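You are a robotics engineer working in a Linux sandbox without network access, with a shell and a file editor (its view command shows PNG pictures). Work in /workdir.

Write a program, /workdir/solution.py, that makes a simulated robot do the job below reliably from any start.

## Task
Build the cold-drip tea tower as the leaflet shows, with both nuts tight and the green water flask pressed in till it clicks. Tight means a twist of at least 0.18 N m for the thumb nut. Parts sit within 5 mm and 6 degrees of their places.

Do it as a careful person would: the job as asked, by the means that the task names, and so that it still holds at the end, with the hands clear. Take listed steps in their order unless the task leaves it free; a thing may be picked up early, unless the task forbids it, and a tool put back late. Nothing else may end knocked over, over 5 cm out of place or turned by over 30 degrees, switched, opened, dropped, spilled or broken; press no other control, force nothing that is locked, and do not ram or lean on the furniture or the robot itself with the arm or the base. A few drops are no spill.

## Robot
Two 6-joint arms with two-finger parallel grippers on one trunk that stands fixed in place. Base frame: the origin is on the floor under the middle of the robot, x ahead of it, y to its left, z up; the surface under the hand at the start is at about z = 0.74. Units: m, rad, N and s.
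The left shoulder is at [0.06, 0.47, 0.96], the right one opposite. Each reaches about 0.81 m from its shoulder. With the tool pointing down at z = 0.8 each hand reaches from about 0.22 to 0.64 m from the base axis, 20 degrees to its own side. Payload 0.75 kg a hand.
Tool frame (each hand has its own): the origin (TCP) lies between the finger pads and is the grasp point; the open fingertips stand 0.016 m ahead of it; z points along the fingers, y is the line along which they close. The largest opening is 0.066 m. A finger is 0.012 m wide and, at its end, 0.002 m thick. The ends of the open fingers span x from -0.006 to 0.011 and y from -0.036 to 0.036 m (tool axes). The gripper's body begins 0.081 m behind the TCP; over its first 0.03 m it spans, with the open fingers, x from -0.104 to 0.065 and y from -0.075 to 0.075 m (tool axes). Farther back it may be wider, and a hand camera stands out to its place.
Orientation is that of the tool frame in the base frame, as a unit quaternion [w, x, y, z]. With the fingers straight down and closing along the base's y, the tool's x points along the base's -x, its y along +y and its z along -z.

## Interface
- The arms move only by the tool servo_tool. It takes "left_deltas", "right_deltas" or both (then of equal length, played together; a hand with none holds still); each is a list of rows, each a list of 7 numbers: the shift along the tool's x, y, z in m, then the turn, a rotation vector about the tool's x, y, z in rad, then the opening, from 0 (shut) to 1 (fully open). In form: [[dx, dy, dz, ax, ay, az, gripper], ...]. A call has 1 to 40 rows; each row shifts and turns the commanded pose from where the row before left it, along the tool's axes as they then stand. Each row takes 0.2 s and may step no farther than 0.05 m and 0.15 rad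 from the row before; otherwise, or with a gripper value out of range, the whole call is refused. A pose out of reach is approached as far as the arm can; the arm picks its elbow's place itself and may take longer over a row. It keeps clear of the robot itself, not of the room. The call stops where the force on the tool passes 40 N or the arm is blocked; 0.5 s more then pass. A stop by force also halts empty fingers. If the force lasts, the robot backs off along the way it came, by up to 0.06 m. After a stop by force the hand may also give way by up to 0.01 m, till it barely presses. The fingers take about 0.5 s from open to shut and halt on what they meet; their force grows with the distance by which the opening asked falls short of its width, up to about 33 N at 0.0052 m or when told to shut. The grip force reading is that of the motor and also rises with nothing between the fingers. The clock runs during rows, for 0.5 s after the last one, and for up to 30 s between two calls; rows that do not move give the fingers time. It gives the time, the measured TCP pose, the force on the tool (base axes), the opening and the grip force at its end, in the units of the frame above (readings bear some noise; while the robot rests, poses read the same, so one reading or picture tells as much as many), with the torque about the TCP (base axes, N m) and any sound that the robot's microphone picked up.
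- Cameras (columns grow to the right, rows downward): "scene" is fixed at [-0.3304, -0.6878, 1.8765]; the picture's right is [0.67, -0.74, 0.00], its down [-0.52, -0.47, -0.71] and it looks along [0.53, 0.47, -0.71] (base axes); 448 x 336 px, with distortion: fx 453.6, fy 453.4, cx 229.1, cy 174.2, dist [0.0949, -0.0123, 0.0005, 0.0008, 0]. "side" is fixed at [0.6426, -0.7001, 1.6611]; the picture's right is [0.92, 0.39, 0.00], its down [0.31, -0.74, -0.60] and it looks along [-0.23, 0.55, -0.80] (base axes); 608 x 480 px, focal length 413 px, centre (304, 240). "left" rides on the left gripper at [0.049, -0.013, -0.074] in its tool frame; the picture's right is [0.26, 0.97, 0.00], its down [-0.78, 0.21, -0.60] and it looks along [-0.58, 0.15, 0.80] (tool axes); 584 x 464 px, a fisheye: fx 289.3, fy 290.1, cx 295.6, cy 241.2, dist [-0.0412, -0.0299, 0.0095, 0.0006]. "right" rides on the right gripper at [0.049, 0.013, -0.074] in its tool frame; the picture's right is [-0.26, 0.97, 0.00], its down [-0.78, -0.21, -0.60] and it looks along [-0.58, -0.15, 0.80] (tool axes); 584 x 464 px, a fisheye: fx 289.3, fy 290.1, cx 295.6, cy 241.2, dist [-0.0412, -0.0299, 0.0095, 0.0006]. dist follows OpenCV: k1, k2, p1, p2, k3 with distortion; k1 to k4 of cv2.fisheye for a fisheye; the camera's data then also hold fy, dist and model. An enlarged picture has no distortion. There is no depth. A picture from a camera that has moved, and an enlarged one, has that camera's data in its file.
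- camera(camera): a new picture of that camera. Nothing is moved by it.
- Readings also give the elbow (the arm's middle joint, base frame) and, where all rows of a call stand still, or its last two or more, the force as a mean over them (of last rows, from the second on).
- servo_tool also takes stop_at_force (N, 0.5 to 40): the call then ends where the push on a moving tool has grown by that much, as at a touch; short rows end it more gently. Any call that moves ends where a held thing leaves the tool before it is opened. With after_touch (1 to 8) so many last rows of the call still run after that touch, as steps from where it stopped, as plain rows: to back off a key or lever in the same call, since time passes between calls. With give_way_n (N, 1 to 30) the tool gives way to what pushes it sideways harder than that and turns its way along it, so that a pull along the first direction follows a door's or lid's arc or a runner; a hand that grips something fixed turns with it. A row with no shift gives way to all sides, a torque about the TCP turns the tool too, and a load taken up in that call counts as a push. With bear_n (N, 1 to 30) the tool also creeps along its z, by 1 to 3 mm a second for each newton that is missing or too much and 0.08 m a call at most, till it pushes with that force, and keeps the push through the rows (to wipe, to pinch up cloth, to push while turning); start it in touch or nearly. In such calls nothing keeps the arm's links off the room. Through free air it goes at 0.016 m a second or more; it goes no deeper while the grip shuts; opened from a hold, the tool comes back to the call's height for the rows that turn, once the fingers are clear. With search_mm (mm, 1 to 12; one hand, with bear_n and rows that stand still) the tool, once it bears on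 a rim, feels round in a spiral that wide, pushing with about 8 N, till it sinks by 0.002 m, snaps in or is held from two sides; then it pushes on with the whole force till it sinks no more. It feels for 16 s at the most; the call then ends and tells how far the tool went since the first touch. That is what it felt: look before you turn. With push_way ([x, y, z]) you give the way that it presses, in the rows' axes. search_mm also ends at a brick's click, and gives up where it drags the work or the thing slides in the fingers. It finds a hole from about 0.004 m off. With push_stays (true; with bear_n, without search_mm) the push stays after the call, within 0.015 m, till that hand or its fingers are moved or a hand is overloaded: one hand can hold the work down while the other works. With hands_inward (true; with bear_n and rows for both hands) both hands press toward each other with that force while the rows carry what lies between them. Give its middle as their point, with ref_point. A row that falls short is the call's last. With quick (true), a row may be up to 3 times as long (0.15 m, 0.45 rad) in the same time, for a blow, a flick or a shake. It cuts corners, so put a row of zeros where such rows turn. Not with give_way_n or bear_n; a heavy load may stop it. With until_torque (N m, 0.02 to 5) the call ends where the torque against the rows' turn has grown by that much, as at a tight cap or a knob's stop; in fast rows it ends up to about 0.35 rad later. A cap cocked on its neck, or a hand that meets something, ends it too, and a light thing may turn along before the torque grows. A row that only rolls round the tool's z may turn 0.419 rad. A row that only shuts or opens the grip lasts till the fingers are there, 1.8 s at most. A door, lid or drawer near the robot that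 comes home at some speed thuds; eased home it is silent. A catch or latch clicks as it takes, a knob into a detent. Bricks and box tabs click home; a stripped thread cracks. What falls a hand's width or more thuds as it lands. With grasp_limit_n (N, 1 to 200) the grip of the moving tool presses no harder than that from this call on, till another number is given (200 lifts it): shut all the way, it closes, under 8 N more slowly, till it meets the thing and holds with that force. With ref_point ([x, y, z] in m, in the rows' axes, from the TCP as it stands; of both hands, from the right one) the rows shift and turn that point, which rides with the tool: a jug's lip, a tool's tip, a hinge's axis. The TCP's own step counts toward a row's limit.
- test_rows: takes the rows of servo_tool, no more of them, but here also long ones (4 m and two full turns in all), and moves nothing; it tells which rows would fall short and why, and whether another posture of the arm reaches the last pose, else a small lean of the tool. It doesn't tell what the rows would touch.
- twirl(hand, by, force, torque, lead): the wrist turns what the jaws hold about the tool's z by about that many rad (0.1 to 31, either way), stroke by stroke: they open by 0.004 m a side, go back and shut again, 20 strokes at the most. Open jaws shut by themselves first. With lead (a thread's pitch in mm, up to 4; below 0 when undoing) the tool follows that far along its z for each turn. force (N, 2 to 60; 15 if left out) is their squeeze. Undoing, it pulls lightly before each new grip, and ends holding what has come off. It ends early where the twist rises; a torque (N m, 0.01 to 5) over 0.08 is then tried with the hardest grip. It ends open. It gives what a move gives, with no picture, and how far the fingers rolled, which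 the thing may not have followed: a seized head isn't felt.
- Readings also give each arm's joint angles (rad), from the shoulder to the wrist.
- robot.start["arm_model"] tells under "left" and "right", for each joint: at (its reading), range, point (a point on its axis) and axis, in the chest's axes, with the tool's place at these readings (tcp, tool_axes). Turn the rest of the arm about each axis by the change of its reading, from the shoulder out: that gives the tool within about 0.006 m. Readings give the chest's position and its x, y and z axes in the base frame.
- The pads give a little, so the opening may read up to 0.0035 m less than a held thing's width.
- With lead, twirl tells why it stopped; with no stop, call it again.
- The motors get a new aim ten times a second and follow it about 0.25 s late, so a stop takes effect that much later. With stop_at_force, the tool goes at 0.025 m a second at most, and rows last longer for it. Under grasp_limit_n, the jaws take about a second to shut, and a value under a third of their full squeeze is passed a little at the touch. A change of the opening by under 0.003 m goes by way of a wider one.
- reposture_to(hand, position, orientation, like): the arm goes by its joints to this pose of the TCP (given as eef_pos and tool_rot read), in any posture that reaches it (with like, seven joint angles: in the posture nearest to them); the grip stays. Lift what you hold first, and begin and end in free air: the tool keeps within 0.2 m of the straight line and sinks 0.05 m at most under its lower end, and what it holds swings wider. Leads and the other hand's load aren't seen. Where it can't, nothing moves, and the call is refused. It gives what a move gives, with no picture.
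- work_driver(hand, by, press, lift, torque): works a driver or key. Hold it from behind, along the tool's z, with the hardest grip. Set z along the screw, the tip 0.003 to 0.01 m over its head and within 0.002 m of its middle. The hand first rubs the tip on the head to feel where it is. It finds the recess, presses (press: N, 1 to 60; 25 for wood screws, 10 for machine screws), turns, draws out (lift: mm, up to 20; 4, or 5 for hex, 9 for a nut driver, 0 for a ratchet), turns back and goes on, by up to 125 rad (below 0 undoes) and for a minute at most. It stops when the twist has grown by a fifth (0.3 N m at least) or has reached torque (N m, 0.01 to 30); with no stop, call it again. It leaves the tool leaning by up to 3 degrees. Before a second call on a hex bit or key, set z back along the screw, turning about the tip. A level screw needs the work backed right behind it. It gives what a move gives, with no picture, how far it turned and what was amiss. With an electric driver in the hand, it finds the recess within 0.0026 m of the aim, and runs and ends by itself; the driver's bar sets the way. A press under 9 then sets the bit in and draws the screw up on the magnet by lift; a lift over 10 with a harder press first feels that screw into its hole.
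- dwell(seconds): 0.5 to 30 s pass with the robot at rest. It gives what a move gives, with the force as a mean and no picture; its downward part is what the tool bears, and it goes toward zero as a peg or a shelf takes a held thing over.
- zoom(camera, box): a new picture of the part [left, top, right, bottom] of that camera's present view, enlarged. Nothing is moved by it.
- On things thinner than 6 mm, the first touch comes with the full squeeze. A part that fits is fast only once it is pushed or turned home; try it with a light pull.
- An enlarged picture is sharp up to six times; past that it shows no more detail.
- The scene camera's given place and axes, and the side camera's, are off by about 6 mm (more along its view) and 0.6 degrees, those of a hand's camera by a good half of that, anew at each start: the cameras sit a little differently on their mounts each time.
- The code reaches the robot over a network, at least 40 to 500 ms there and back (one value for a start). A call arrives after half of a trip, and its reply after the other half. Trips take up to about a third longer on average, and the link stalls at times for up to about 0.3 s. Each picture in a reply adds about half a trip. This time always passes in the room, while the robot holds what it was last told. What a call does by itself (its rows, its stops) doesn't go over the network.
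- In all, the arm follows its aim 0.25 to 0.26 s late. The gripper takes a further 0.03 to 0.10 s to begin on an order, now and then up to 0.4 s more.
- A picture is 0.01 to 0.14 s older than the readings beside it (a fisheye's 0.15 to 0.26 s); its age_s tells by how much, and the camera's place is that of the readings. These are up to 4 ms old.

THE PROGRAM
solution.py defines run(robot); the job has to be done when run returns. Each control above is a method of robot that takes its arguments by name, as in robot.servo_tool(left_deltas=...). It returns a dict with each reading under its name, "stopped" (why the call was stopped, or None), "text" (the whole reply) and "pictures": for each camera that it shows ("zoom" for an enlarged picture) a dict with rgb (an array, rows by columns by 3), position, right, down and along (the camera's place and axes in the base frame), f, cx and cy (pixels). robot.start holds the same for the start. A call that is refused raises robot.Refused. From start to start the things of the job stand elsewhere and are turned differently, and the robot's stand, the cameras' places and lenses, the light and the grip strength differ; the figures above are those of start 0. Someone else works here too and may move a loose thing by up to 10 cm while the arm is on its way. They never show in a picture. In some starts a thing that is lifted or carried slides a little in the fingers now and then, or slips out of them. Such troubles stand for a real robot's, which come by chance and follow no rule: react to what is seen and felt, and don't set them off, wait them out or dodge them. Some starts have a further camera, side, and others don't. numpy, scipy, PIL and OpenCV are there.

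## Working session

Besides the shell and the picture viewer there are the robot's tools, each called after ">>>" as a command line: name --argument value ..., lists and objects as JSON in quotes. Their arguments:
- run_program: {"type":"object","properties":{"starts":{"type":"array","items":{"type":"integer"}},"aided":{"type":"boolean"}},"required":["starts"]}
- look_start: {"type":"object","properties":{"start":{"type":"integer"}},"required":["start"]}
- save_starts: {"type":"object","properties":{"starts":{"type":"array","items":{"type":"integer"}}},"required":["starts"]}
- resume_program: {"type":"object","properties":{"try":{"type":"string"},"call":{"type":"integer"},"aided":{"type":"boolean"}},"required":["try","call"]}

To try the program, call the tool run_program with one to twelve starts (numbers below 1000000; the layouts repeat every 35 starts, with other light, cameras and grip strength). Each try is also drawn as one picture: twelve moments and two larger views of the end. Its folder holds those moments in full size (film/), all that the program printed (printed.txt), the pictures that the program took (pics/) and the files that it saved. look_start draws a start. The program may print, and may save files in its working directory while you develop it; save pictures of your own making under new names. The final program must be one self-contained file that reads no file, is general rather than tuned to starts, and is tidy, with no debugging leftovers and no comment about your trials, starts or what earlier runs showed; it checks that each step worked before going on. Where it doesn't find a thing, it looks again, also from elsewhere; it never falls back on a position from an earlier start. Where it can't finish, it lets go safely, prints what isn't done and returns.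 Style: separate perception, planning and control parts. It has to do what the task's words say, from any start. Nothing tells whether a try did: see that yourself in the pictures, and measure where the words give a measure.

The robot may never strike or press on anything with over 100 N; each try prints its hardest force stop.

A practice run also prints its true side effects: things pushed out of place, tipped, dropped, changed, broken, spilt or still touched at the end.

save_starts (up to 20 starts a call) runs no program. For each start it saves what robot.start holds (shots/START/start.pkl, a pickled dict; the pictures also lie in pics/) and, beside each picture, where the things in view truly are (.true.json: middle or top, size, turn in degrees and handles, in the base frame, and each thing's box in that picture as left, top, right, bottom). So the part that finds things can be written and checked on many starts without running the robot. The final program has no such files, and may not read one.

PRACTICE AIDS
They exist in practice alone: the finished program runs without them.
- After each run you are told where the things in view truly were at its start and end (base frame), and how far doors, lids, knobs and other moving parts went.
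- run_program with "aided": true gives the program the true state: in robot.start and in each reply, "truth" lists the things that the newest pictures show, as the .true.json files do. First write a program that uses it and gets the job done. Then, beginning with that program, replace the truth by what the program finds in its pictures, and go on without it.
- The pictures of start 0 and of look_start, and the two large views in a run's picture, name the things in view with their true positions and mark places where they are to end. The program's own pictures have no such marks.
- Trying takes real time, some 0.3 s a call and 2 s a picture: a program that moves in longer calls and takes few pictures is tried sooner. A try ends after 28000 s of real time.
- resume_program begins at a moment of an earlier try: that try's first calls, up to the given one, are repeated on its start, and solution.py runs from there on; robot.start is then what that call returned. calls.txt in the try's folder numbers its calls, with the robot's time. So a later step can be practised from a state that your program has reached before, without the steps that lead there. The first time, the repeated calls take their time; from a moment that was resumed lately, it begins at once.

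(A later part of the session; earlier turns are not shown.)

```bash
cd /workdir && cat src/30_camera.py src/35_edges.py
```

```text
# ======================================================================================
# Perception: pictures
# ======================================================================================

class Station:
    """Where a hand's camera stood for some pictures, from both arms' readings at the time."""

    def __init__(self, own, other):
        self.chain, self.q, self.gap = own
        self.other = other
        self.update()

    def update(self):
        """Follows a change of the arm's calibration."""
        self.frame = self.chain.camera(self.q)

    @property
    def middle(self):
        return self.frame[:3, 3]

    def robot_pieces(self):
        """The solids of the robot that may be in the way."""
        return arm_pieces(self.chain, self.q, self.gap)[:4] + arm_pieces(*self.other)


class View:
    """A picture of a hand's camera, whole or enlarged. Its tones are the logarithms of its colours."""

    TONE_STEP = np.float32(1 / 4096)

    def __init__(self, picture, station):
        self.rgb, self.station = picture["rgb"], station
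        self.focal = np.array([picture["f"], picture.get("fy", picture["f"])])
        self.centre = np.array([picture["cx"], picture["cy"]]) - 0.5
        self.fisheye = picture["dist"] if picture.get("model") == "fisheye" else None
        self.size = np.array(self.rgb.shape[1::-1])
        tone = cv2.GaussianBlur(np.log(self.rgb + np.float32(25)), (0, 0), 0.7)
        self._tone, rows = np.int16(tone / self.TONE_STEP), cv2.blur(tone, (1, 5))[::4]
        self.grain = max(np.median(length(rows[:, 2:] - rows[:, :-2])) / 2, 0.003)

    @property
    def frame(self):
        return self.station.frame

    @property
    def eye(self):
        return self.station.middle

    def _bent(self, angle):
        k, square = self.fisheye, angle * angle
        return angle * (1 + square * (k[0] + square * (k[1] + square * (k[2] + square * k[3]))))

    def pixels_of(self, local):
        """Pixels of points in the camera's frame."""
        if self.fisheye is None:
            flat = local[..., :2] / np.maximum(local[..., 2:], 1e-3)
        else:
            radius = length(local[..., :2])[..., None] + 1e-12
            angle = np.minimum(np.arctan2(radius, local[..., 2:]), 1.5)
            flat = local[..., :2] * self._bent(angle) / radius
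        return flat * self.focal + self.centre

    def project(self, points):
        return self.pixels_of(within(self.frame, points))

    def slopes(self, points):
        """Pixels of points, and their change (n, 2, 3) with the points' places."""
        pixels = self.project(points)
        return pixels, np.stack([(self.project(points + step) - pixels) / 1e-5
                                 for step in np.eye(3) * 1e-5], -1)

    def bearings(self, pixels):
        """Unit rays through pixels, in the camera's frame."""
        flat = (pixels - self.centre) / self.focal
        if self.fisheye is None:
            return unit(np.c_[flat, np.ones(len(flat))])
        table = np.linspace(0, 1.5, 600)
        angle = np.interp(length(flat), self._bent(table), table)
        return np.c_[unit(flat) * np.sin(angle)[:, None], np.cos(angle)]

    def shows(self, pixels, border=4):
        """Which pixels lie in the picture."""
        inside = ((pixels > border) & (pixels < self.size - 1 - border)).all(-1)
        if self.fisheye is not None:
            inside &= length(pixels - self.centre) < self.focal[0] - border
        return inside

    def free(self):
        return self.free_pixels(5)

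    def tones_at(self, pixels):
        return self.TONE_STEP * cv2.remap(self._tone, np.float32(pixels), None, cv2.INTER_LINEAR,
                                          borderMode=cv2.BORDER_REPLICATE)

    def tones_of(self, points):
        """The tones of those points that lie in the picture and clear of the robot."""
        pixels = self.project(points)
        columns, rows = pixels[self.shows(pixels)].astype(int).T
        return self.TONE_STEP * self._tone[rows, columns][self.free[rows, columns] > 0]

    def usual_tone(self):
        return self.TONE_STEP * np.median(self._tone[::8, ::8], (0, 1))

    def free_pixels(self, border):
        """A mask of the picture, less the robot and a border round it."""
        free = self.shows(np.dstack(np.meshgrid(*map(np.arange, self.size))), 0).astype(np.uint8)
        for piece in self.station.robot_pieces():
            corners = within(self.frame, carry(piece.frame, piece.solid.corners))
            local = np.linspace(corners[:, None], corners[None], 12).reshape(-1, 3)
            local = local[local[:, 2] > 0.3 * length(local)]
            if len(local) > 2:
                cv2.fillConvexPoly(free, cv2.convexHull(self.pixels_of(local).astype(np.int32)), 0)
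        return cv2.erode(free, np.ones((2 * border + 1,) * 2, np.uint8))


# ======================================================================================
# Perception: self-calibration of the arms
# ======================================================================================

class Calibration:
    """Finds both arms' errors from what their cameras see of the still room."""

    def __init__(self, chains):
        self.chains = list(chains)
        self.width = len(Chain.ERROR_SPREAD)
        self.mean = np.zeros(self.width * len(self.chains))
        self.information = np.diag(np.tile(Chain.ERROR_SPREAD ** -2, len(self.chains)))

    def values(self):
        return np.concatenate([chain.errors for chain in self.chains])

    def shift(self, step, views):
        for chain, part in zip(self.chains, step.reshape(-1, self.width)):
            chain.errors = chain.errors + part
        for view in views:
            view.station.update()

    def jacobian(self, station):
        """Twist of a camera for a change of each error of both arms."""
        result = np.zeros((6, len(self.mean)))
        first = self.chains.index(station.chain) * self.width
        result[:, first:first + self.width] = station.chain.camera_jacobian(station.q)
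        return result

    def solve(self, views):
        """Calibrates; returns the least number of agreeing sightings that an arm has."""
        found = [self._features(view) for view in views]
        owner = np.concatenate([np.full(len(at), i) for i, (at, _) in enumerate(found)])
        rays = np.vstack([view.bearings(at) for view, (at, _) in zip(views, found)])
        pairs = self._matches([descriptors for _, descriptors in found])
        pairs = self._fit_pairs(views, owner, rays, pairs)
        seen = owner[self._fit_tracks(views, owner, rays, pairs)]
        return min(sum(views[i].station.chain is chain for i in seen) for chain in self.chains)

    @staticmethod
    def _features(view):
        grey = (np.sqrt(cv2.cvtColor(view.rgb, cv2.COLOR_RGB2GRAY) / 255) * 255).astype(np.uint8)
        sift = cv2.SIFT_create(1200, 3, 0.012, 10, 1.3, enable_precise_upscale=True)
        keys, descriptors = sift.detectAndCompute(grey, view.free_pixels(16))
        if len(keys) < 2:
            return np.zeros((2, 2)), np.zeros((2, 128), np.float32)
        descriptors = np.sqrt(descriptors / (descriptors.sum(1, keepdims=True) + 1e-6))
        return np.array([key.pt for key in keys]), descriptors

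    @staticmethod
    def _matches(descriptors):
        first = np.cumsum([0] + [len(d) for d in descriptors])
        pairs = []
        for i, j in itertools.combinations(range(len(descriptors)), 2):
            alike = descriptors[i] @ descriptors[j].T
            rows, best = np.arange(len(alike)), alike.argmax(1)
            top = alike[rows, best]
            mutual = alike.max(0)[best] == top
            alike[rows, best] = 0
            good = mutual & (1 - top < 0.6 * (1 - alike.max(1)))
            if good.sum() >= 15:
                pairs.append(np.c_[first[i] + rows[good], first[j] + best[good]])
        return np.vstack(pairs) if pairs else np.zeros((0, 2), int)

    def _state(self, views):
        poses = np.array([view.frame for view in views])
        return poses[:, :3, 3], poses[:, :3, :3], np.array([self.jacobian(v.station) for v in views])

    def _fit_pairs(self, views, owner, rays, pairs):
        """Makes the two rays of each match meet; returns the matches for which they do."""
        i, j = owner[pairs.T]
        for tolerance in np.geomspace(0.1, 0.002, 22):
            places, axes, slopes = self._state(views)
            a, b = np.einsum("nij,nj->ni", axes[owner], rays)[pairs.T]
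            line = places[j] - places[i]
            across_a, across_b, normal = np.cross(line, a), np.cross(line, b), np.cross(a, b)
            norm = np.hypot(length(across_a), length(across_b)) + 1e-3
            miss = (line * normal).sum(1) / norm
            by_line = normal - (miss / norm)[:, None] * (np.cross(a, across_a) + np.cross(b, across_b))
            rows = (np.einsum("nk,nkp->np", np.c_[-by_line, np.cross(across_b, a)], slopes[i])
                    + np.einsum("nk,nkp->np", np.c_[by_line, np.cross(b, across_a)], slopes[j]))
            rows /= norm[:, None]
            weighted = rows.T / (tolerance ** 2 + miss ** 2) / 4
            pull = weighted @ miss + self.information @ (self.values() - self.mean)
            self.shift(-np.linalg.solve(weighted @ rows + self.information, pull), views)
        return pairs[np.abs(miss) < 0.004]

    def _fit_tracks(self, views, owner, rays, pairs):
        """Bundle adjustment; returns the features that agree with the result."""
        graph = sparse.coo_matrix((np.ones(len(pairs)), pairs.T), (len(rays),) * 2)
        label = connected_components(graph, directed=False)[1]
        used = np.flatnonzero(np.bincount(label)[label] >= 3)
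        if len(used) < 30:
            return used
        track = np.unique(label[used], return_inverse=True)[1]
        gather = sparse.csr_matrix((np.ones(len(used)), (track, np.arange(len(used)))))
        owner, rays = owner[used], rays[used]

        def by_track(terms):
            return (gather @ terms.reshape(len(used), -1)).reshape(-1, *terms.shape[1:])

        places, axes, _ = self._state(views)
        ray = np.einsum("nij,nj->ni", axes[owner], rays)
        across = np.eye(3) * 1.000001 - ray[:, :, None] * ray[:, None]
        points = np.linalg.solve(by_track(across), by_track(across @ places[owner, :, None]))[..., 0]
        for tolerance in np.r_[np.geomspace(0.006, 0.0015, 8), [0.0015] * 4]:
            places, axes, slopes = self._state(views)
            sight = points[track] - places[owner]
            way = unit(sight)
            miss = way - np.einsum("nij,nj->ni", axes[owner], rays)
            weight = (length(sight) > 0.08) / (0.003 * (1 + (length(miss) / tolerance) ** 2 / 2))
            by_point = (np.eye(3) - way[:, :, None] * way[:, None]) / length(sight)[:, None, None]
            by_camera = np.concatenate([-by_point, np.cross(np.eye(3), way[:, None])], 2)
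            by_error = weight[:, None, None] * by_camera @ slopes[owner]
            by_point, weighted = weight[:, None, None] * by_point, weight[:, None] * miss
            spread = np.linalg.inv(by_track(by_point @ by_point) + np.eye(3))
            coupling = by_track(by_point @ by_error)
            point_pull = by_track(by_point @ weighted[..., None])
            flat, reduced = by_error.reshape(-1, len(self.mean)), spread @ coupling
            information = (self.information + flat.T @ flat
                           - np.einsum("nip,niq->pq", coupling, reduced))
            pull = (self.information @ (self.values() - self.mean) + flat.T @ weighted.ravel()
                    - np.einsum("nip,ni->p", reduced, point_pull[..., 0]))
            step = -np.linalg.solve(information, pull)
            points -= (spread @ point_pull)[..., 0] + reduced @ step
            self.shift(step, views)
        self.mean, self.information = self.values(), information
        agree = length(miss) < 0.004
        self.landmarks = points[by_track(agree * 1.0) >= 4]
        return used[agree]


# ======================================================================================
# Perception: fitting parts to the edges in pictures
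# ======================================================================================

def clearness(contrast):
    return contrast ** 2 / (contrast ** 2 + 0.012 ** 2)


class Outline:
    """The edges of one thing that one view should show."""

    def __init__(self, thing, view, screens):
        self.thing, self.view = thing, view
        eye = within(thing.frame, view.eye)
        step = np.clip(5 * length(eye - thing.solid.middle) / view.focal[0], 2 * MM, 4 * MM)
        points, tangents = thing.solid.edges(eye, step)
        places = carry(thing.frame, points)
        keep = view.shows(view.project(places)) & (np.abs((unit(eye - points) * tangents).sum(1)) < 0.97)
        for screen in screens:
            if screen is not thing and keep.any() and self._may_hide(screen):
                keep[keep] = ~screen.hides(places[keep], view.eye, self._margin(screen))
        self.points, self.tangents = points[keep], tangents[keep]

    @staticmethod
    def _margin(screen):
        return -0.2 * MM if isinstance(screen, Thing) else 1.0 * MM

    def _may_hide(self, screen):
        ways = np.array([screen.middle, self.thing.middle]) - self.view.eye
        reaches = np.array([screen.solid.reach, self.thing.solid.reach]) / length(ways)
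        apart = np.arccos(np.clip(unit(ways[0]) @ unit(ways[1]), -1, 1))
        return reaches.max() > 1 or apart < np.arcsin(reaches).sum()

    def match(self, tolerance):
        """Looks across each edge point for the likeliest edge in the picture.

        Gives the points, the pixels by which they move across the edge for a shift, the
        pixels by which they miss, the tolerance in pixels and the edges' contrast.
        """
        places = carry(self.thing.frame, self.points)
        pixels, slopes = self.view.slopes(places)
        along = unit(np.einsum("nij,nj->ni", slopes, self.tangents @ self.thing.frame[:3, :3].T))
        across = along[:, ::-1] * [1, -1]
        rates = np.einsum("ni,nij->nj", across, slopes)
        spread = np.clip(tolerance * length(rates), 0.7, 24)
        reach = int(2.5 * spread.max()) + 3
        steps = np.arange(-reach, reach + 1)
        line = pixels[:, None] + steps[:, None] * across[:, None]
        strip = np.mean([self.view.tones_at(line + aside * along[:, None]) for aside in (-2.4, -1.2, 0, 1.2, 2.4)], 0)
        contrast = length(strip[:, 2:] - strip[:, :-2]) / 2
        before, here, after = contrast[:, :-2], contrast[:, 1:-1], contrast[:, 2:]
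        peak = (here > before) & (here >= after)
        offsets = steps[2:-2] + peak * (before - after) / (2 * np.minimum(before - 2 * here + after, -1e-6))
        here = here * peak
        best = (clearness(here) * np.sqrt(here) * np.exp(-0.5 * (offsets / spread[:, None]) ** 2)).argmax(1)
        rows = np.arange(len(best))
        return places, rates, offsets[rows, best], spread, here[rows, best]

    def support(self):
        """For each edge point, how well the picture bears it out: 0 to 1."""
        _, _, miss, spread, contrast = self.match(0.6 * MM)
        odds = (contrast / (2.3 * self.view.grain)) ** 4
        return odds / (1 + odds) * np.exp(-0.5 * (miss / spread) ** 2)

    def darkness(self):
        """How much darker than the picture at large it is just inside the edge points."""
        inside = carry(self.thing.frame, 0.7 * self.points + 0.3 * self.points.mean(0))
        return self.view.usual_tone[0] - self.view.tones_of(inside)[:, 0]


def outlines_of(things, views, screens):
    found = [Outline(thing, view, pieces + list(screens))
             for view, pieces in ((view, view.station.robot_pieces()) for view in views) for thing in things
             if view.shows(view.project(carry(thing.frame, thing.solid.skin))).any()]
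    return [outline for outline in found if len(outline.points) >= 6]


def support_of(thing, outlines):
    """The share of a thing's edges that the pictures bear out.

    It is reckoned for the edges across each of the thing's axes, and the least one counts.
    """
    outlines = [outline for outline in outlines if outline.thing is thing]
    if sum(len(outline.points) for outline in outlines) < 20:
        return 0.0
    across = 1.001 - np.vstack([outline.tangents for outline in outlines]) ** 2
    return (np.concatenate([outline.support() for outline in outlines]) @ across / across.sum(0)).min()


class Fit:
    """Moves things and cameras, each within its spread, till edges and pictures agree.

    `spreads` gives for each thing and station that may move six standard deviations: of the
    shift of its middle and of its turn, in base axes. If the things are `stacked`, they all
    move with the first one.
    """

    def __init__(self, things, views, screens, spreads, calibration=None, stacked=False):
        self.things, self.views, self.screens, self.calibration = things, views, screens, calibration
        self.movers = {body: body for body in spreads} | dict.fromkeys(things * stacked, things[0])
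        self.slots = {body: slice(6 * i, 6 * i + 6) for i, body in enumerate(spreads)}
        self.prior = np.diag(np.concatenate(list(spreads.values())) ** -2.0)
        self.moved = np.zeros(len(self.prior))
        self.arms = slice(len(self.prior), None)
        if calibration:
            self.prior = block_diag(self.prior, calibration.information)
            self.moved = np.r_[self.moved, calibration.values() - calibration.mean]
        self.outlines = []

    def solve(self, tolerance, finest=0.3 * MM):
        count = 3 + int(3 * np.log(tolerance / finest))
        for k, tolerance in enumerate(np.r_[np.geomspace(tolerance, finest, count), finest]):
            if k in (0, count // 2):
                self.outlines = outlines_of(self.things, self.views, self.screens)
            self._step(tolerance)
        return self

    def support(self, thing):
        return support_of(thing, self.outlines)

    def _step(self, tolerance):
        information, pull = self.prior.copy(), -self.prior @ self.moved
        for outline in self.outlines:
            thing, view = outline.thing, outline.view
            places, rates, miss, spread, contrast = outline.match(tolerance)
            rows = np.zeros((len(miss), len(pull)))
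            by_camera = -np.c_[rates, np.cross(places - view.eye, rates)]
            if mover := self.movers.get(thing):
                rows[:, self.slots[mover]] = np.c_[rates, np.cross(places - mover.middle, rates)]
            if view.station in self.slots:
                rows[:, self.slots[view.station]] = by_camera
            elif self.calibration:
                rows[:, self.arms] = by_camera @ self.calibration.jacobian(view.station)
            weighted = rows.T * (clearness(contrast) / (1 + (miss / spread) ** 2) ** 2 / spread ** 2 / 2)
            information += weighted @ rows
            pull += weighted @ miss
        step = np.linalg.solve(information, pull)
        self.moved += step
        motions = {body: nudged(pose(body.middle), step[slot]) @ pose(-body.middle)
                   for body, slot in self.slots.items()}
        for body, mover in self.movers.items():
            body.frame = motions[mover] @ body.frame
        if self.calibration:
            self.calibration.shift(step[self.arms], self.views)


def spread_of(level, height, tilt, yaw):
    return np.array([level, level, height, tilt, tilt, yaw])


# ======================================================================================
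# Perception: finding parts on the table
# ======================================================================================

def tint_of(tone):
    return np.stack([tone[..., 0] - tone[..., 1], tone[..., 2] - tone[..., 1], tone[..., 1]], -1)


class Overview:
    """The table from above, as several views agree on it at each height."""

    CELL, LAYER, COARSE = 1.5 * MM, 3 * MM, 8
    STEP = np.float32(1 / 100)

    def __init__(self, views, low, high):
        self.low = np.array(low, float)
        self.blocks = np.ceil(np.subtract(high, low) / self.CELL / self.COARSE).astype(int)
        self.views, self.layers = views, {}
        self.mat_tones = {view: self._mat_tone(view) for view in views}

    @staticmethod
    def _mat_tone(view):
        spots = np.mgrid[0.28:0.7:0.01, -0.55:0.5:0.01, TABLE_Z:1].reshape(3, -1).T
        tones = view.tones_of(spots)
        return np.float32(np.median(tones, 0) if len(tones) > 20 else view.usual_tone)

    def layer(self, index):
        """The edges (as doubled directions) and the tint that the views show on one level, in STEPs."""
        if index not in self.layers:
            cells = (np.indices(self.blocks).transpose(1, 2, 0) + 0.5) * self.COARSE - 0.5
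            spots = np.dstack([self.low + cells * self.CELL,
                               np.full(self.blocks, TABLE_Z + index * self.LAYER)])
            total = np.zeros((*self.blocks * self.COARSE, 6), np.float32)
            for view in self.views:
                self._add_view(total, view, spots)
            total /= (total[..., 5:] + 0.05) * self.STEP
            planes = cv2.GaussianBlur(total[..., :2], (0, 0), 0.7).reshape(-1, 2), tint_of(total[..., 2:5])
            self.layers[index] = [np.int8(plane.round().clip(-127, 127)) for plane in planes]
        return self.layers[index]

    def _add_view(self, total, view, spots):
        sight, pixels, n = view.eye - spots, view.project(spots), self.COARSE
        worth = np.clip(0.3 * sight[..., 2] / length(sight) ** 2, 0, 1) ** 2
        j, i, wide, high = cv2.boundingRect(np.uint8(view.shows(pixels, -10) & (worth > 0.03)))
        if not wide:
            return
        fine = cv2.resize(np.float32(np.dstack([pixels, worth])[i:i + high, j:j + wide]), None, fx=n, fy=n)
        flat = view.tones_at(fine[..., :2])
        free = cv2.remap(view.free, fine[..., :2], None, cv2.INTER_NEAREST)
        weight = fine[..., 2] * cv2.erode(free, np.ones((3, 3)))
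        dx, dy = (cv2.Sobel(flat, -1, *order, scale=1 / 8) for order in ((0, 1), (1, 0)))
        xx, yy, xy = (cv2.transform(a * b, np.ones((1, 3))) for a, b in ((dx, dx), (dy, dy), (dx, dy)))
        scale = weight / (cv2.dilate(xx + yy, np.ones((3, 3))) + 0.025 ** 2)
        total[i * n:(i + high) * n, j * n:(j + wide) * n] += cv2.merge(
            [(xx - yy) * scale, 2 * xy * scale]
            + [(plane - tone) * weight for plane, tone in zip(cv2.split(flat), self.mat_tones[view])] + [weight])

    def mat(self):
        """The room above the largest plain area."""
        plain = length(self.STEP * self.layer(0)[1][..., :2]) < 0.16
        _, labels, sizes, _ = cv2.connectedComponentsWithStats(cv2.erode(np.uint8(plain), np.ones((7, 7))))
        cells = np.argwhere(labels == 1 + sizes[1:, cv2.CC_STAT_AREA].argmax())
        corners = (self.low + cells[ConvexHull(cells).vertices] * self.CELL) / MM
        return Hull([(x, y, z) for x, y in corners for z in (0, 2000)])

    def candidates(self, kind, rest, count):
        """The likeliest places of a part that lies on the table as `rest` has it, with scores.

        A guess is a cell and a turn. Coarse guesses are sifted by tint, then by edges too;
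        the best of them are refined.
        """
        period = kind.period if abs(rest[2, 2]) > 0.99 else 2 * np.pi
        yaws = np.linspace(0, period, int(period * kind.shape.reach / (3 * MM)) + 1, endpoint=False)
        body, shape = Thing(kind, rest), (*self.blocks * self.COARSE, len(yaws))
        top = self._top_of(body)
        likeness = {index: tint_likeness(kind, self.STEP * self.layer(index)[1]) for index in set(self._levels(top))}
        near = cv2.blur(np.float32(np.max(list(likeness.values()), 0)), (35, 35))[::3, ::3]
        cells = np.argwhere(near >= min(0.06 + kind.shape.reach, near.max())) * 3
        guesses = np.vstack([np.c_[cells, np.full(len(cells), k)] for k in range(0, len(yaws), 2)])
        guesses = guesses[np.argsort(-self._tint_score(guesses, yaws, top[::4], likeness))[:80000]]

        def judged(guesses):
            return (self._edge_score(guesses, yaws, body)
                    * (0.15 + self._tint_score(guesses, yaws, top, likeness)))

        guesses = guesses[np.argsort(-judged(guesses))[:2000]]
        around = np.argwhere(np.ones((3, 3, min(3, len(yaws))))) - 1
        guesses = (guesses[:, None] + around).reshape(-1, 3) % shape
        score = judged(guesses)
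        found = []
        for _ in range(count):
            best = guesses[score.argmax()]
            place = pose([*self.low + best[:2] * self.CELL, TABLE_Z], about_z(yaws[best[2]]))
            found.append((score.max(), Thing(kind, place @ rest)))
            score[length(guesses[:, :2] - best[:2]) * self.CELL < 24 * MM] = -1
        return found

    @staticmethod
    def _top_of(body):
        """Some points of a body that show from above."""
        skin = carry(body.frame, body.solid.skin)
        low, high = skin.min(0), skin.max(0)
        columns = np.mgrid[low[0]:high[0]:11j, low[1]:high[1]:9j, high[2]:0:-MM]
        columns = columns.reshape(3, 99, -1).transpose(1, 2, 0)
        depth = body.distance(columns)
        solid = depth.min(1) < -0.7 * MM
        return columns[solid, (depth[solid] < 0).argmax(1)]

    def _levels(self, points):
        return np.rint(points[:, 2] / self.LAYER).astype(int)

    def _cells(self, guesses, yaws, point):
        """Flat indices of the cells on which each guess puts a point of the part."""
        turned, width = complex(*point[:2]) * np.exp(1j * yaws) / self.CELL, self.blocks[1] * self.COARSE
        shifts = (np.rint(turned.real) * width + np.rint(turned.imag)).astype(int)
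        return guesses[:, 0] * width + guesses[:, 1] + shifts[guesses[:, 2]]

    def _tint_score(self, guesses, yaws, points, likeness):
        return sum(likeness[level].take(self._cells(guesses, yaws, point), mode="clip")
                   for point, level in zip(points, self._levels(points))) / len(points)

    def _edge_score(self, guesses, yaws, body):
        points, tangents = body.edges(np.array([1e-3, 0, 5]), max(body.solid.reach / 14, 3 * MM))
        flat = np.abs(tangents[:, 2]) < 0.5
        total = 0
        for point, tangent, level in zip(points[flat], tangents[flat], self._levels(points[flat])):
            edges = np.float32(self.layer(level)[0].take(self._cells(guesses, yaws, point), 0, mode="clip"))
            total -= (edges.view(np.complex64)[:, 0] * np.exp(-2j * (heading(tangent) + yaws))[guesses[:, 2]]).real
        return self.STEP * total / flat.sum()


def tint_likeness(kind, tint):
    spread = np.r_[0.04 + 0.25 * np.abs(kind.tint[:2]) + 0.05 * length(kind.tint[:2]), 0.35]
    return np.exp((tint - np.float32(kind.tint)) ** 2 @ np.float32(-0.5 / spread ** 2))
```

```bash
cd /workdir && cat src/40_scene.py; sed -n 1,63p src/50_plan.py
```

```text
# ======================================================================================
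# Perception: what stands where
# ======================================================================================

TABLE_AREA = np.array([[0.2, -0.72], [0.9, 0.66]])
WORK_AREA = np.array([[0.2, -0.58], [0.75, 0.58]])
ON_TABLE = spread_of(10 * MM, 0.1 * MM, 0.001, 0.2)
FALLEN = spread_of(10 * MM, 2 * MM, 0.05, 0.2)
SLID = spread_of(2 * MM, 0.001 * MM, 1e-5, 0.02)
ON_TOWER = spread_of(1 * MM, 0.5 * MM, 0.006, 0.01)
IN_HAND = spread_of(3 * MM, 3 * MM, 0.04, 0.03)
CAMERA_PLAY = spread_of(1 * MM, 1 * MM, 0.003, 0.003)
SHOWS_FROM_AFAR, TOWER_SHOWS, SHOWS = 0.33, 0.39, 0.45  # shares of the edges that the pictures must bear out


def play_of(views):
    return {view.station: CAMERA_PLAY for view in views}


def end_play(views):
    for view in views:
        view.station.update()


def best_views(thing, views, count):
    def worth(view):
        shown = len(view.tones_of(carry(thing.frame, thing.solid.skin)))
        return shown / length(view.eye - thing.middle)
    return [view for view in sorted(views, key=worth)[-count:] if worth(view) > 0]


def holds_tea(sieve, view):
    """Whether, seen from above, the sieve is much darker inside than on its steel rim."""
    rim, inside = (view.tones_of(carry(sieve.frame, circle(r * MM, z * MM, 2 * MM)[0]))[:, 2]
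                   for r, z in ((23, 58), (4, 20)))
    return len(rim) > 0 and len(inside) > 0 and np.median(rim) - np.median(inside) > 0.4


def swivelled(thing, angle):
    """A thing like this one, turned on the spot."""
    return Thing(thing.kind, pose(thing.middle, about_z(angle)) @ pose(-thing.middle) @ thing.frame)


def gap_between(first, second):
    return second.distance(carry(first.frame, first.solid.skin)).min()


def overlap(first, second):
    """Whether two things reach into each other by more than a rough guess may be off."""
    def depth(a, b):
        return -b.solid.hull.distance(carry(inverse(b.frame) @ a.frame, [*a.solid.skin, a.solid.middle])).min()

    return (length(first.middle - second.middle) < first.solid.reach + second.solid.reach
            and max(depth(first, second), depth(second, first)) > 3.5 * MM)


class Scene:
    """The parts found so far, the mat on which they lie, and the leaflet, which is in the arms' way.

    `built` gives the pose in which each part of the tower belongs, the plinth first.
    """

    def __init__(self, chains):
        self.calibration = Calibration(chains)
        self.things, self.built, self.tower_shows, self.mat = [], {}, True, None
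        self.furniture = [Placed(PLATFORM, pose()), *(Placed(SHOULDER, pose(chain.shoulder)) for chain in chains),
                          Placed(box((200, 1000), (-800, 800), (700, 840)), pose())]

    def all_of(self, kind):
        return [thing for thing in self.things if thing.kind is kind]

    def missing(self):
        return [kind for kind, count in STOCK.items() for _ in range(count - len(self.all_of(kind)))]

    def loose(self, *kinds):
        return [thing for thing in self.things if thing.kind in kinds and thing not in self.built]

    def on_mat(self, thing, margin=0.0):
        return self.mat.distance(carry(thing.frame, thing.solid.skin)).max() < -margin

    def forget(self, thing):
        self.things.remove(thing)
        self.built.pop(thing, None)

    def straighten(self):
        """Takes the tower, which sways a little under a hand, to stand straight again."""
        for thing, frame in self.built.items():
            thing.frame = frame

    def take_stock(self, views):
        """Calibrates the arms and finds the parts, both from the same views."""
        self.calibration.solve(views)
        for _ in range(2):
            if self.missing() and self.search(views, *TABLE_AREA):
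                spreads = dict.fromkeys(self.things, ON_TABLE)
                Fit(self.things, views, self.things, spreads, self.calibration).solve(2 * MM)
        self.furniture[-1] = self._leaflet(self.calibration.landmarks)
        self.mat = Overview(views, *WORK_AREA).mat()

    def search(self, views, low, high, fallen=False):
        """Looks for the missing parts in an area of the table; returns those it finds."""
        overview, found = Overview(views, low, high), []
        scores = {guess: score for kind in dict.fromkeys(self.missing())
                  for rest in (kind.rests if fallen else [kind.rest])
                  for score, guess in overview.candidates(kind, rest, 3 * STOCK[kind])
                  if score > (0.1 if fallen else 0.15)}
        guesses = sorted(scores, key=scores.get, reverse=True)
        while guesses := [guess for guess in guesses if guess.kind in self.missing()
                          and not any(overlap(guess, other) for other in self.things)]:
            rivals = [guess for guess in guesses if guess is guesses[0]
                      or fallen and guess.kind is guesses[0].kind and overlap(guess, guesses[0])]
            rivals += [swivelled(rival, k * np.pi / 4) for rival in rivals for k in range(1, 8)
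                       if rival.kind is NUT and abs(rival.frame[2, 2]) < 0.9]
            shares = [self.refit(rival, best_views(rival, views, 6)) for rival in rivals]
            if max(shares) > (SHOWS_FROM_AFAR if scores[guesses[0]] > 0.15 else SHOWS):
                found.append(rivals[np.argmax(shares)])
                self.things.append(found[-1])
            guesses = [guess for guess in guesses if guess not in rivals]
        return found

    def review(self, views, low, high):
        """Looks in an area of the table for the missing parts, and for those that have moved."""
        near = [thing for thing in self.loose(*STOCK) if (low < thing.middle[:2]).all() and (thing.middle[:2] < high).all()]
        unseen = [thing for thing in near if not self.confirm(thing, best_views(thing, views, 6))]
        for thing in unseen:
            self.forget(thing)
        self.search(views, low, high, fallen=True)
        for thing in unseen:
            if thing.kind in self.missing() and not any(overlap(thing, other) for other in self.things):
                self.things.append(thing)

    def refit(self, thing, views):
        """Measures a loose part anew; tells how well it shows."""
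        laid_out = np.allclose(thing.frame[2], raised(thing.kind.rest, TABLE_Z)[2], atol=0.003)
        spread, before = ON_TABLE if laid_out else FALLEN, thing.frame
        Fit([thing], views, self.things, {thing: spread}).solve(2.5 * MM, 1 * MM)
        share = Fit([thing], views, self.things, {thing: spread, **play_of(views)}).solve(1 * MM).support(thing)
        thing.spin_like(before)
        self.find_knob(thing, views)
        end_play(views)
        return share

    def find_knob(self, thing, views, most=np.pi):
        """Turns the dripper, which is round but for its dark knob, till that fits the pictures."""
        def evidence(angle):
            frame = spun(thing.frame, angle)
            outlines = outlines_of([Thing(KNOB, frame)], views, [Thing(DRIPPER, frame), *others])
            return 3 * np.cos(angle) + sum(
                (outline.support() - 0.4) @ (0.5 + 2 * outline.tangents[:, 1] ** 2)
                + np.tanh(outline.darkness() - 0.2).sum() for outline in outlines)

        if thing.kind is DRIPPER:
            others, best = [other for other in self.things if other is not thing], 0
            for angles in (np.arange(-most, most, 0.03), np.linspace(-0.02, 0.02, 5)):
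                best = max(best + angles, key=evidence)
            thing.frame = spun(thing.frame, best)

    def confirm(self, thing, views):
        """Tells whether a loose part is about where it was; if so, it is measured anew."""
        before = thing.frame
        if self.refit(thing, views) < SHOWS:
            thing.frame = before
        return thing.frame is not before

    def follow_tower(self, views, plinths=()):
        """Measures anew where the tower stands, for it slides when it is pushed.

        It is sought where it was, and with its plinth in each of the further poses given.
        """
        tower, best = list(self.built), (TOWER_SHOWS, self.built)
        was = self.built[tower[0]]
        for plinth in [was, *plinths]:
            plinth = spun(plinth, np.pi * (plinth[:3, 0] @ was[:3, 0] < 0))
            for thing in tower:
                thing.frame = plinth @ inverse(was) @ self.built[thing]
            spreads = {tower[0]: (4 if plinths else 1) * SLID, **play_of(views)}
            outlines = Fit(tower, views, self.things, spreads, stacked=True).solve(2.5 * MM, 0.7 * MM).outlines
            share = np.concatenate([[0], *(outline.support() for outline in outlines)]).mean()
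            best = max(best, (share, {thing: thing.frame for thing in tower}), key=lambda found: found[0])
            end_play(views)
        self.tower_shows, self.built = best[0] > TOWER_SHOWS, best[1]
        self.straighten()

    def find_tower(self, views):
        place = self.all_of(PLINTH)[0].middle[:2]
        guesses = Overview(views, place - 0.25, place + 0.25).candidates(PLINTH, PLINTH.rest, 5)
        self.follow_tower(views, [guess.frame for _, guess in guesses])

    def measure_at_tower(self, thing, views, pivot):
        """Measures a part at the tower against what is built; tells how well it shows."""
        whole = [view for view in views if view.fisheye is not None]
        self.follow_tower(whole)
        self.track(thing, whole, pivot)
        others = [other for other in self.built if other is not thing]
        spreads = {thing: IN_HAND, **dict.fromkeys(others[1:], ON_TOWER), **play_of(views)}
        share = Fit([thing] + others, views, self.things, spreads).solve(1.5 * MM).support(thing)
        thing.face(pivot[:3, 1])
        self.find_knob(thing, views, 0.6)
        return share

    def track(self, thing, views, pivot):
        """Finds a part again that may have slid or swung about the y axis of `pivot`."""
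        expected, best = thing.frame, (-1, None)
        swing = min(8 * MM / length(carry(expected, thing.solid.skin) - pivot[:3, 3]).max(), 0.15)
        droops = np.outer([0, 1, -1, 2, -2, 3, -3], [0, 0, 0, 0, swing, 0])
        slides = np.random.default_rng(0).normal(0, [5 * MM, MM, 5 * MM, swing / 3, swing, swing / 3], (24, 6))
        for attempt, slip in enumerate([*droops, *slides]):
            origin = best[1] if attempt >= len(droops) and attempt % 2 else expected
            thing.frame = pivot @ nudged(pose(), slip) @ inverse(pivot) @ origin
            Fit([thing], views, self.things, {thing: 2 * IN_HAND}).solve(3 * MM, 1 * MM)
            fit = Fit([thing], views, self.things, {thing: IN_HAND, **play_of(views)}).solve(0.8 * MM, 0.5 * MM)
            best = max(best, (fit.support(thing), thing.frame), key=lambda found: found[0])
            end_play(views)
            if best[0] > 0.75 - 0.009 * attempt:
                break
        thing.frame = best[1]
        thing.face(pivot[:3, 1])

    @staticmethod
    def _leaflet(landmarks):
        """A block behind the leaning plane on which most of the high landmarks lie."""
        points = landmarks[(np.abs(landmarks - [0.8, 0.1, 0.92]) < [0.25, 0.6, 0.13]).all(1)]
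        if len(points) < 20:
            return Placed(box((680, 1000), (-150, 500), (740, 1040)), pose())
        trios = points[np.random.default_rng(0).integers(len(points), size=(200, 3))]
        normals = unit(np.cross(trios[:, 1] - trios[:, 0], trios[:, 2] - trios[:, 0]))
        close = np.abs(((points - trios[:, :1]) * normals[:, None]).sum(2)) < 4 * MM
        points = points[close[(close.sum(1) * (length(normals) > 0.9)).argmax()]]
        normal = np.linalg.svd(points - points.mean(0), full_matrices=False)[2][2]
        normal *= np.sign(normal[0])
        across = unit(np.cross(UP, normal))
        frame = pose(points.mean(0), np.c_[normal, across, np.cross(normal, across)])
        local = within(frame, points) / MM
        return Placed(box((-2, 150), (local[:, 1].min() - 25, local[:, 1].max() + 25),
                          (-300, local[:, 2].max() + 25)), frame)


# ======================================================================================
# Planning: the leaflet's steps and the ways to hold each part
# ======================================================================================

class Setback(Exception):
    """Something did not go as planned; the step has to be tried again."""


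class Stuck(Exception):
    """The job can't be finished."""


class NoWay(Setback):
    """An arm can't go the way it was to go; it still stands in free air."""


class Lost(Setback):
    """A part has slipped from the fingers or isn't where it was; it has to be looked for."""

    def __init__(self, thing, how):
        super().__init__(f"the {thing.kind.name} {how}")
        self.thing = thing


class Step(NamedTuple):
    """A part goes onto a `support`: its foot comes `height` mm above the support's foot
    and `aside` mm along the plinth from the middle, after `depth` mm of sliding in
    and, before that, `lead_in` mm of passing over something loosely."""

    kind: Kind
    support: Kind
    height: float
    depth: float
    aside: float = 0
    lead_in: float = 0


STEPS = (
    Step(POST, PLINTH, 6, 24, POST_OFFSET),
    Step(POST, PLINTH, 6, 24, -POST_OFFSET),
    Step(CARAFE, PLINTH, 25, 5),
    Step(FUNNEL, CARAFE, 77, 8),
    Step(SQUARE_SHELF, POST, 134, 118, lead_in=25),
    Step(CHAMBER, SQUARE_SHELF, -2.5, 14.5),
    Step(SIEVE, CHAMBER, 27, 48),
    Step(TEA_BALL, SIEVE, 56, 3),
    Step(SPREADER, SIEVE, 51.5, 6.5),
    Step(ROUND_SHELF, POST, 252, 25),
    Step(NUT, POST, 271.5, 5.5, POST_OFFSET),
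    Step(NUT, POST, 271.5, 5.5, -POST_OFFSET),
    Step(DRIPPER, ROUND_SHELF, -6, 18),
    Step(FLASK, DRIPPER, 27.5, 12.5),
    Step(LID, FLASK, 81, 7))


class Grasp(NamedTuple):
    """The tool's pose in a part's frame, the width held, and how much it is disliked."""

    frame: np.ndarray
    width: float
    cost: float
```

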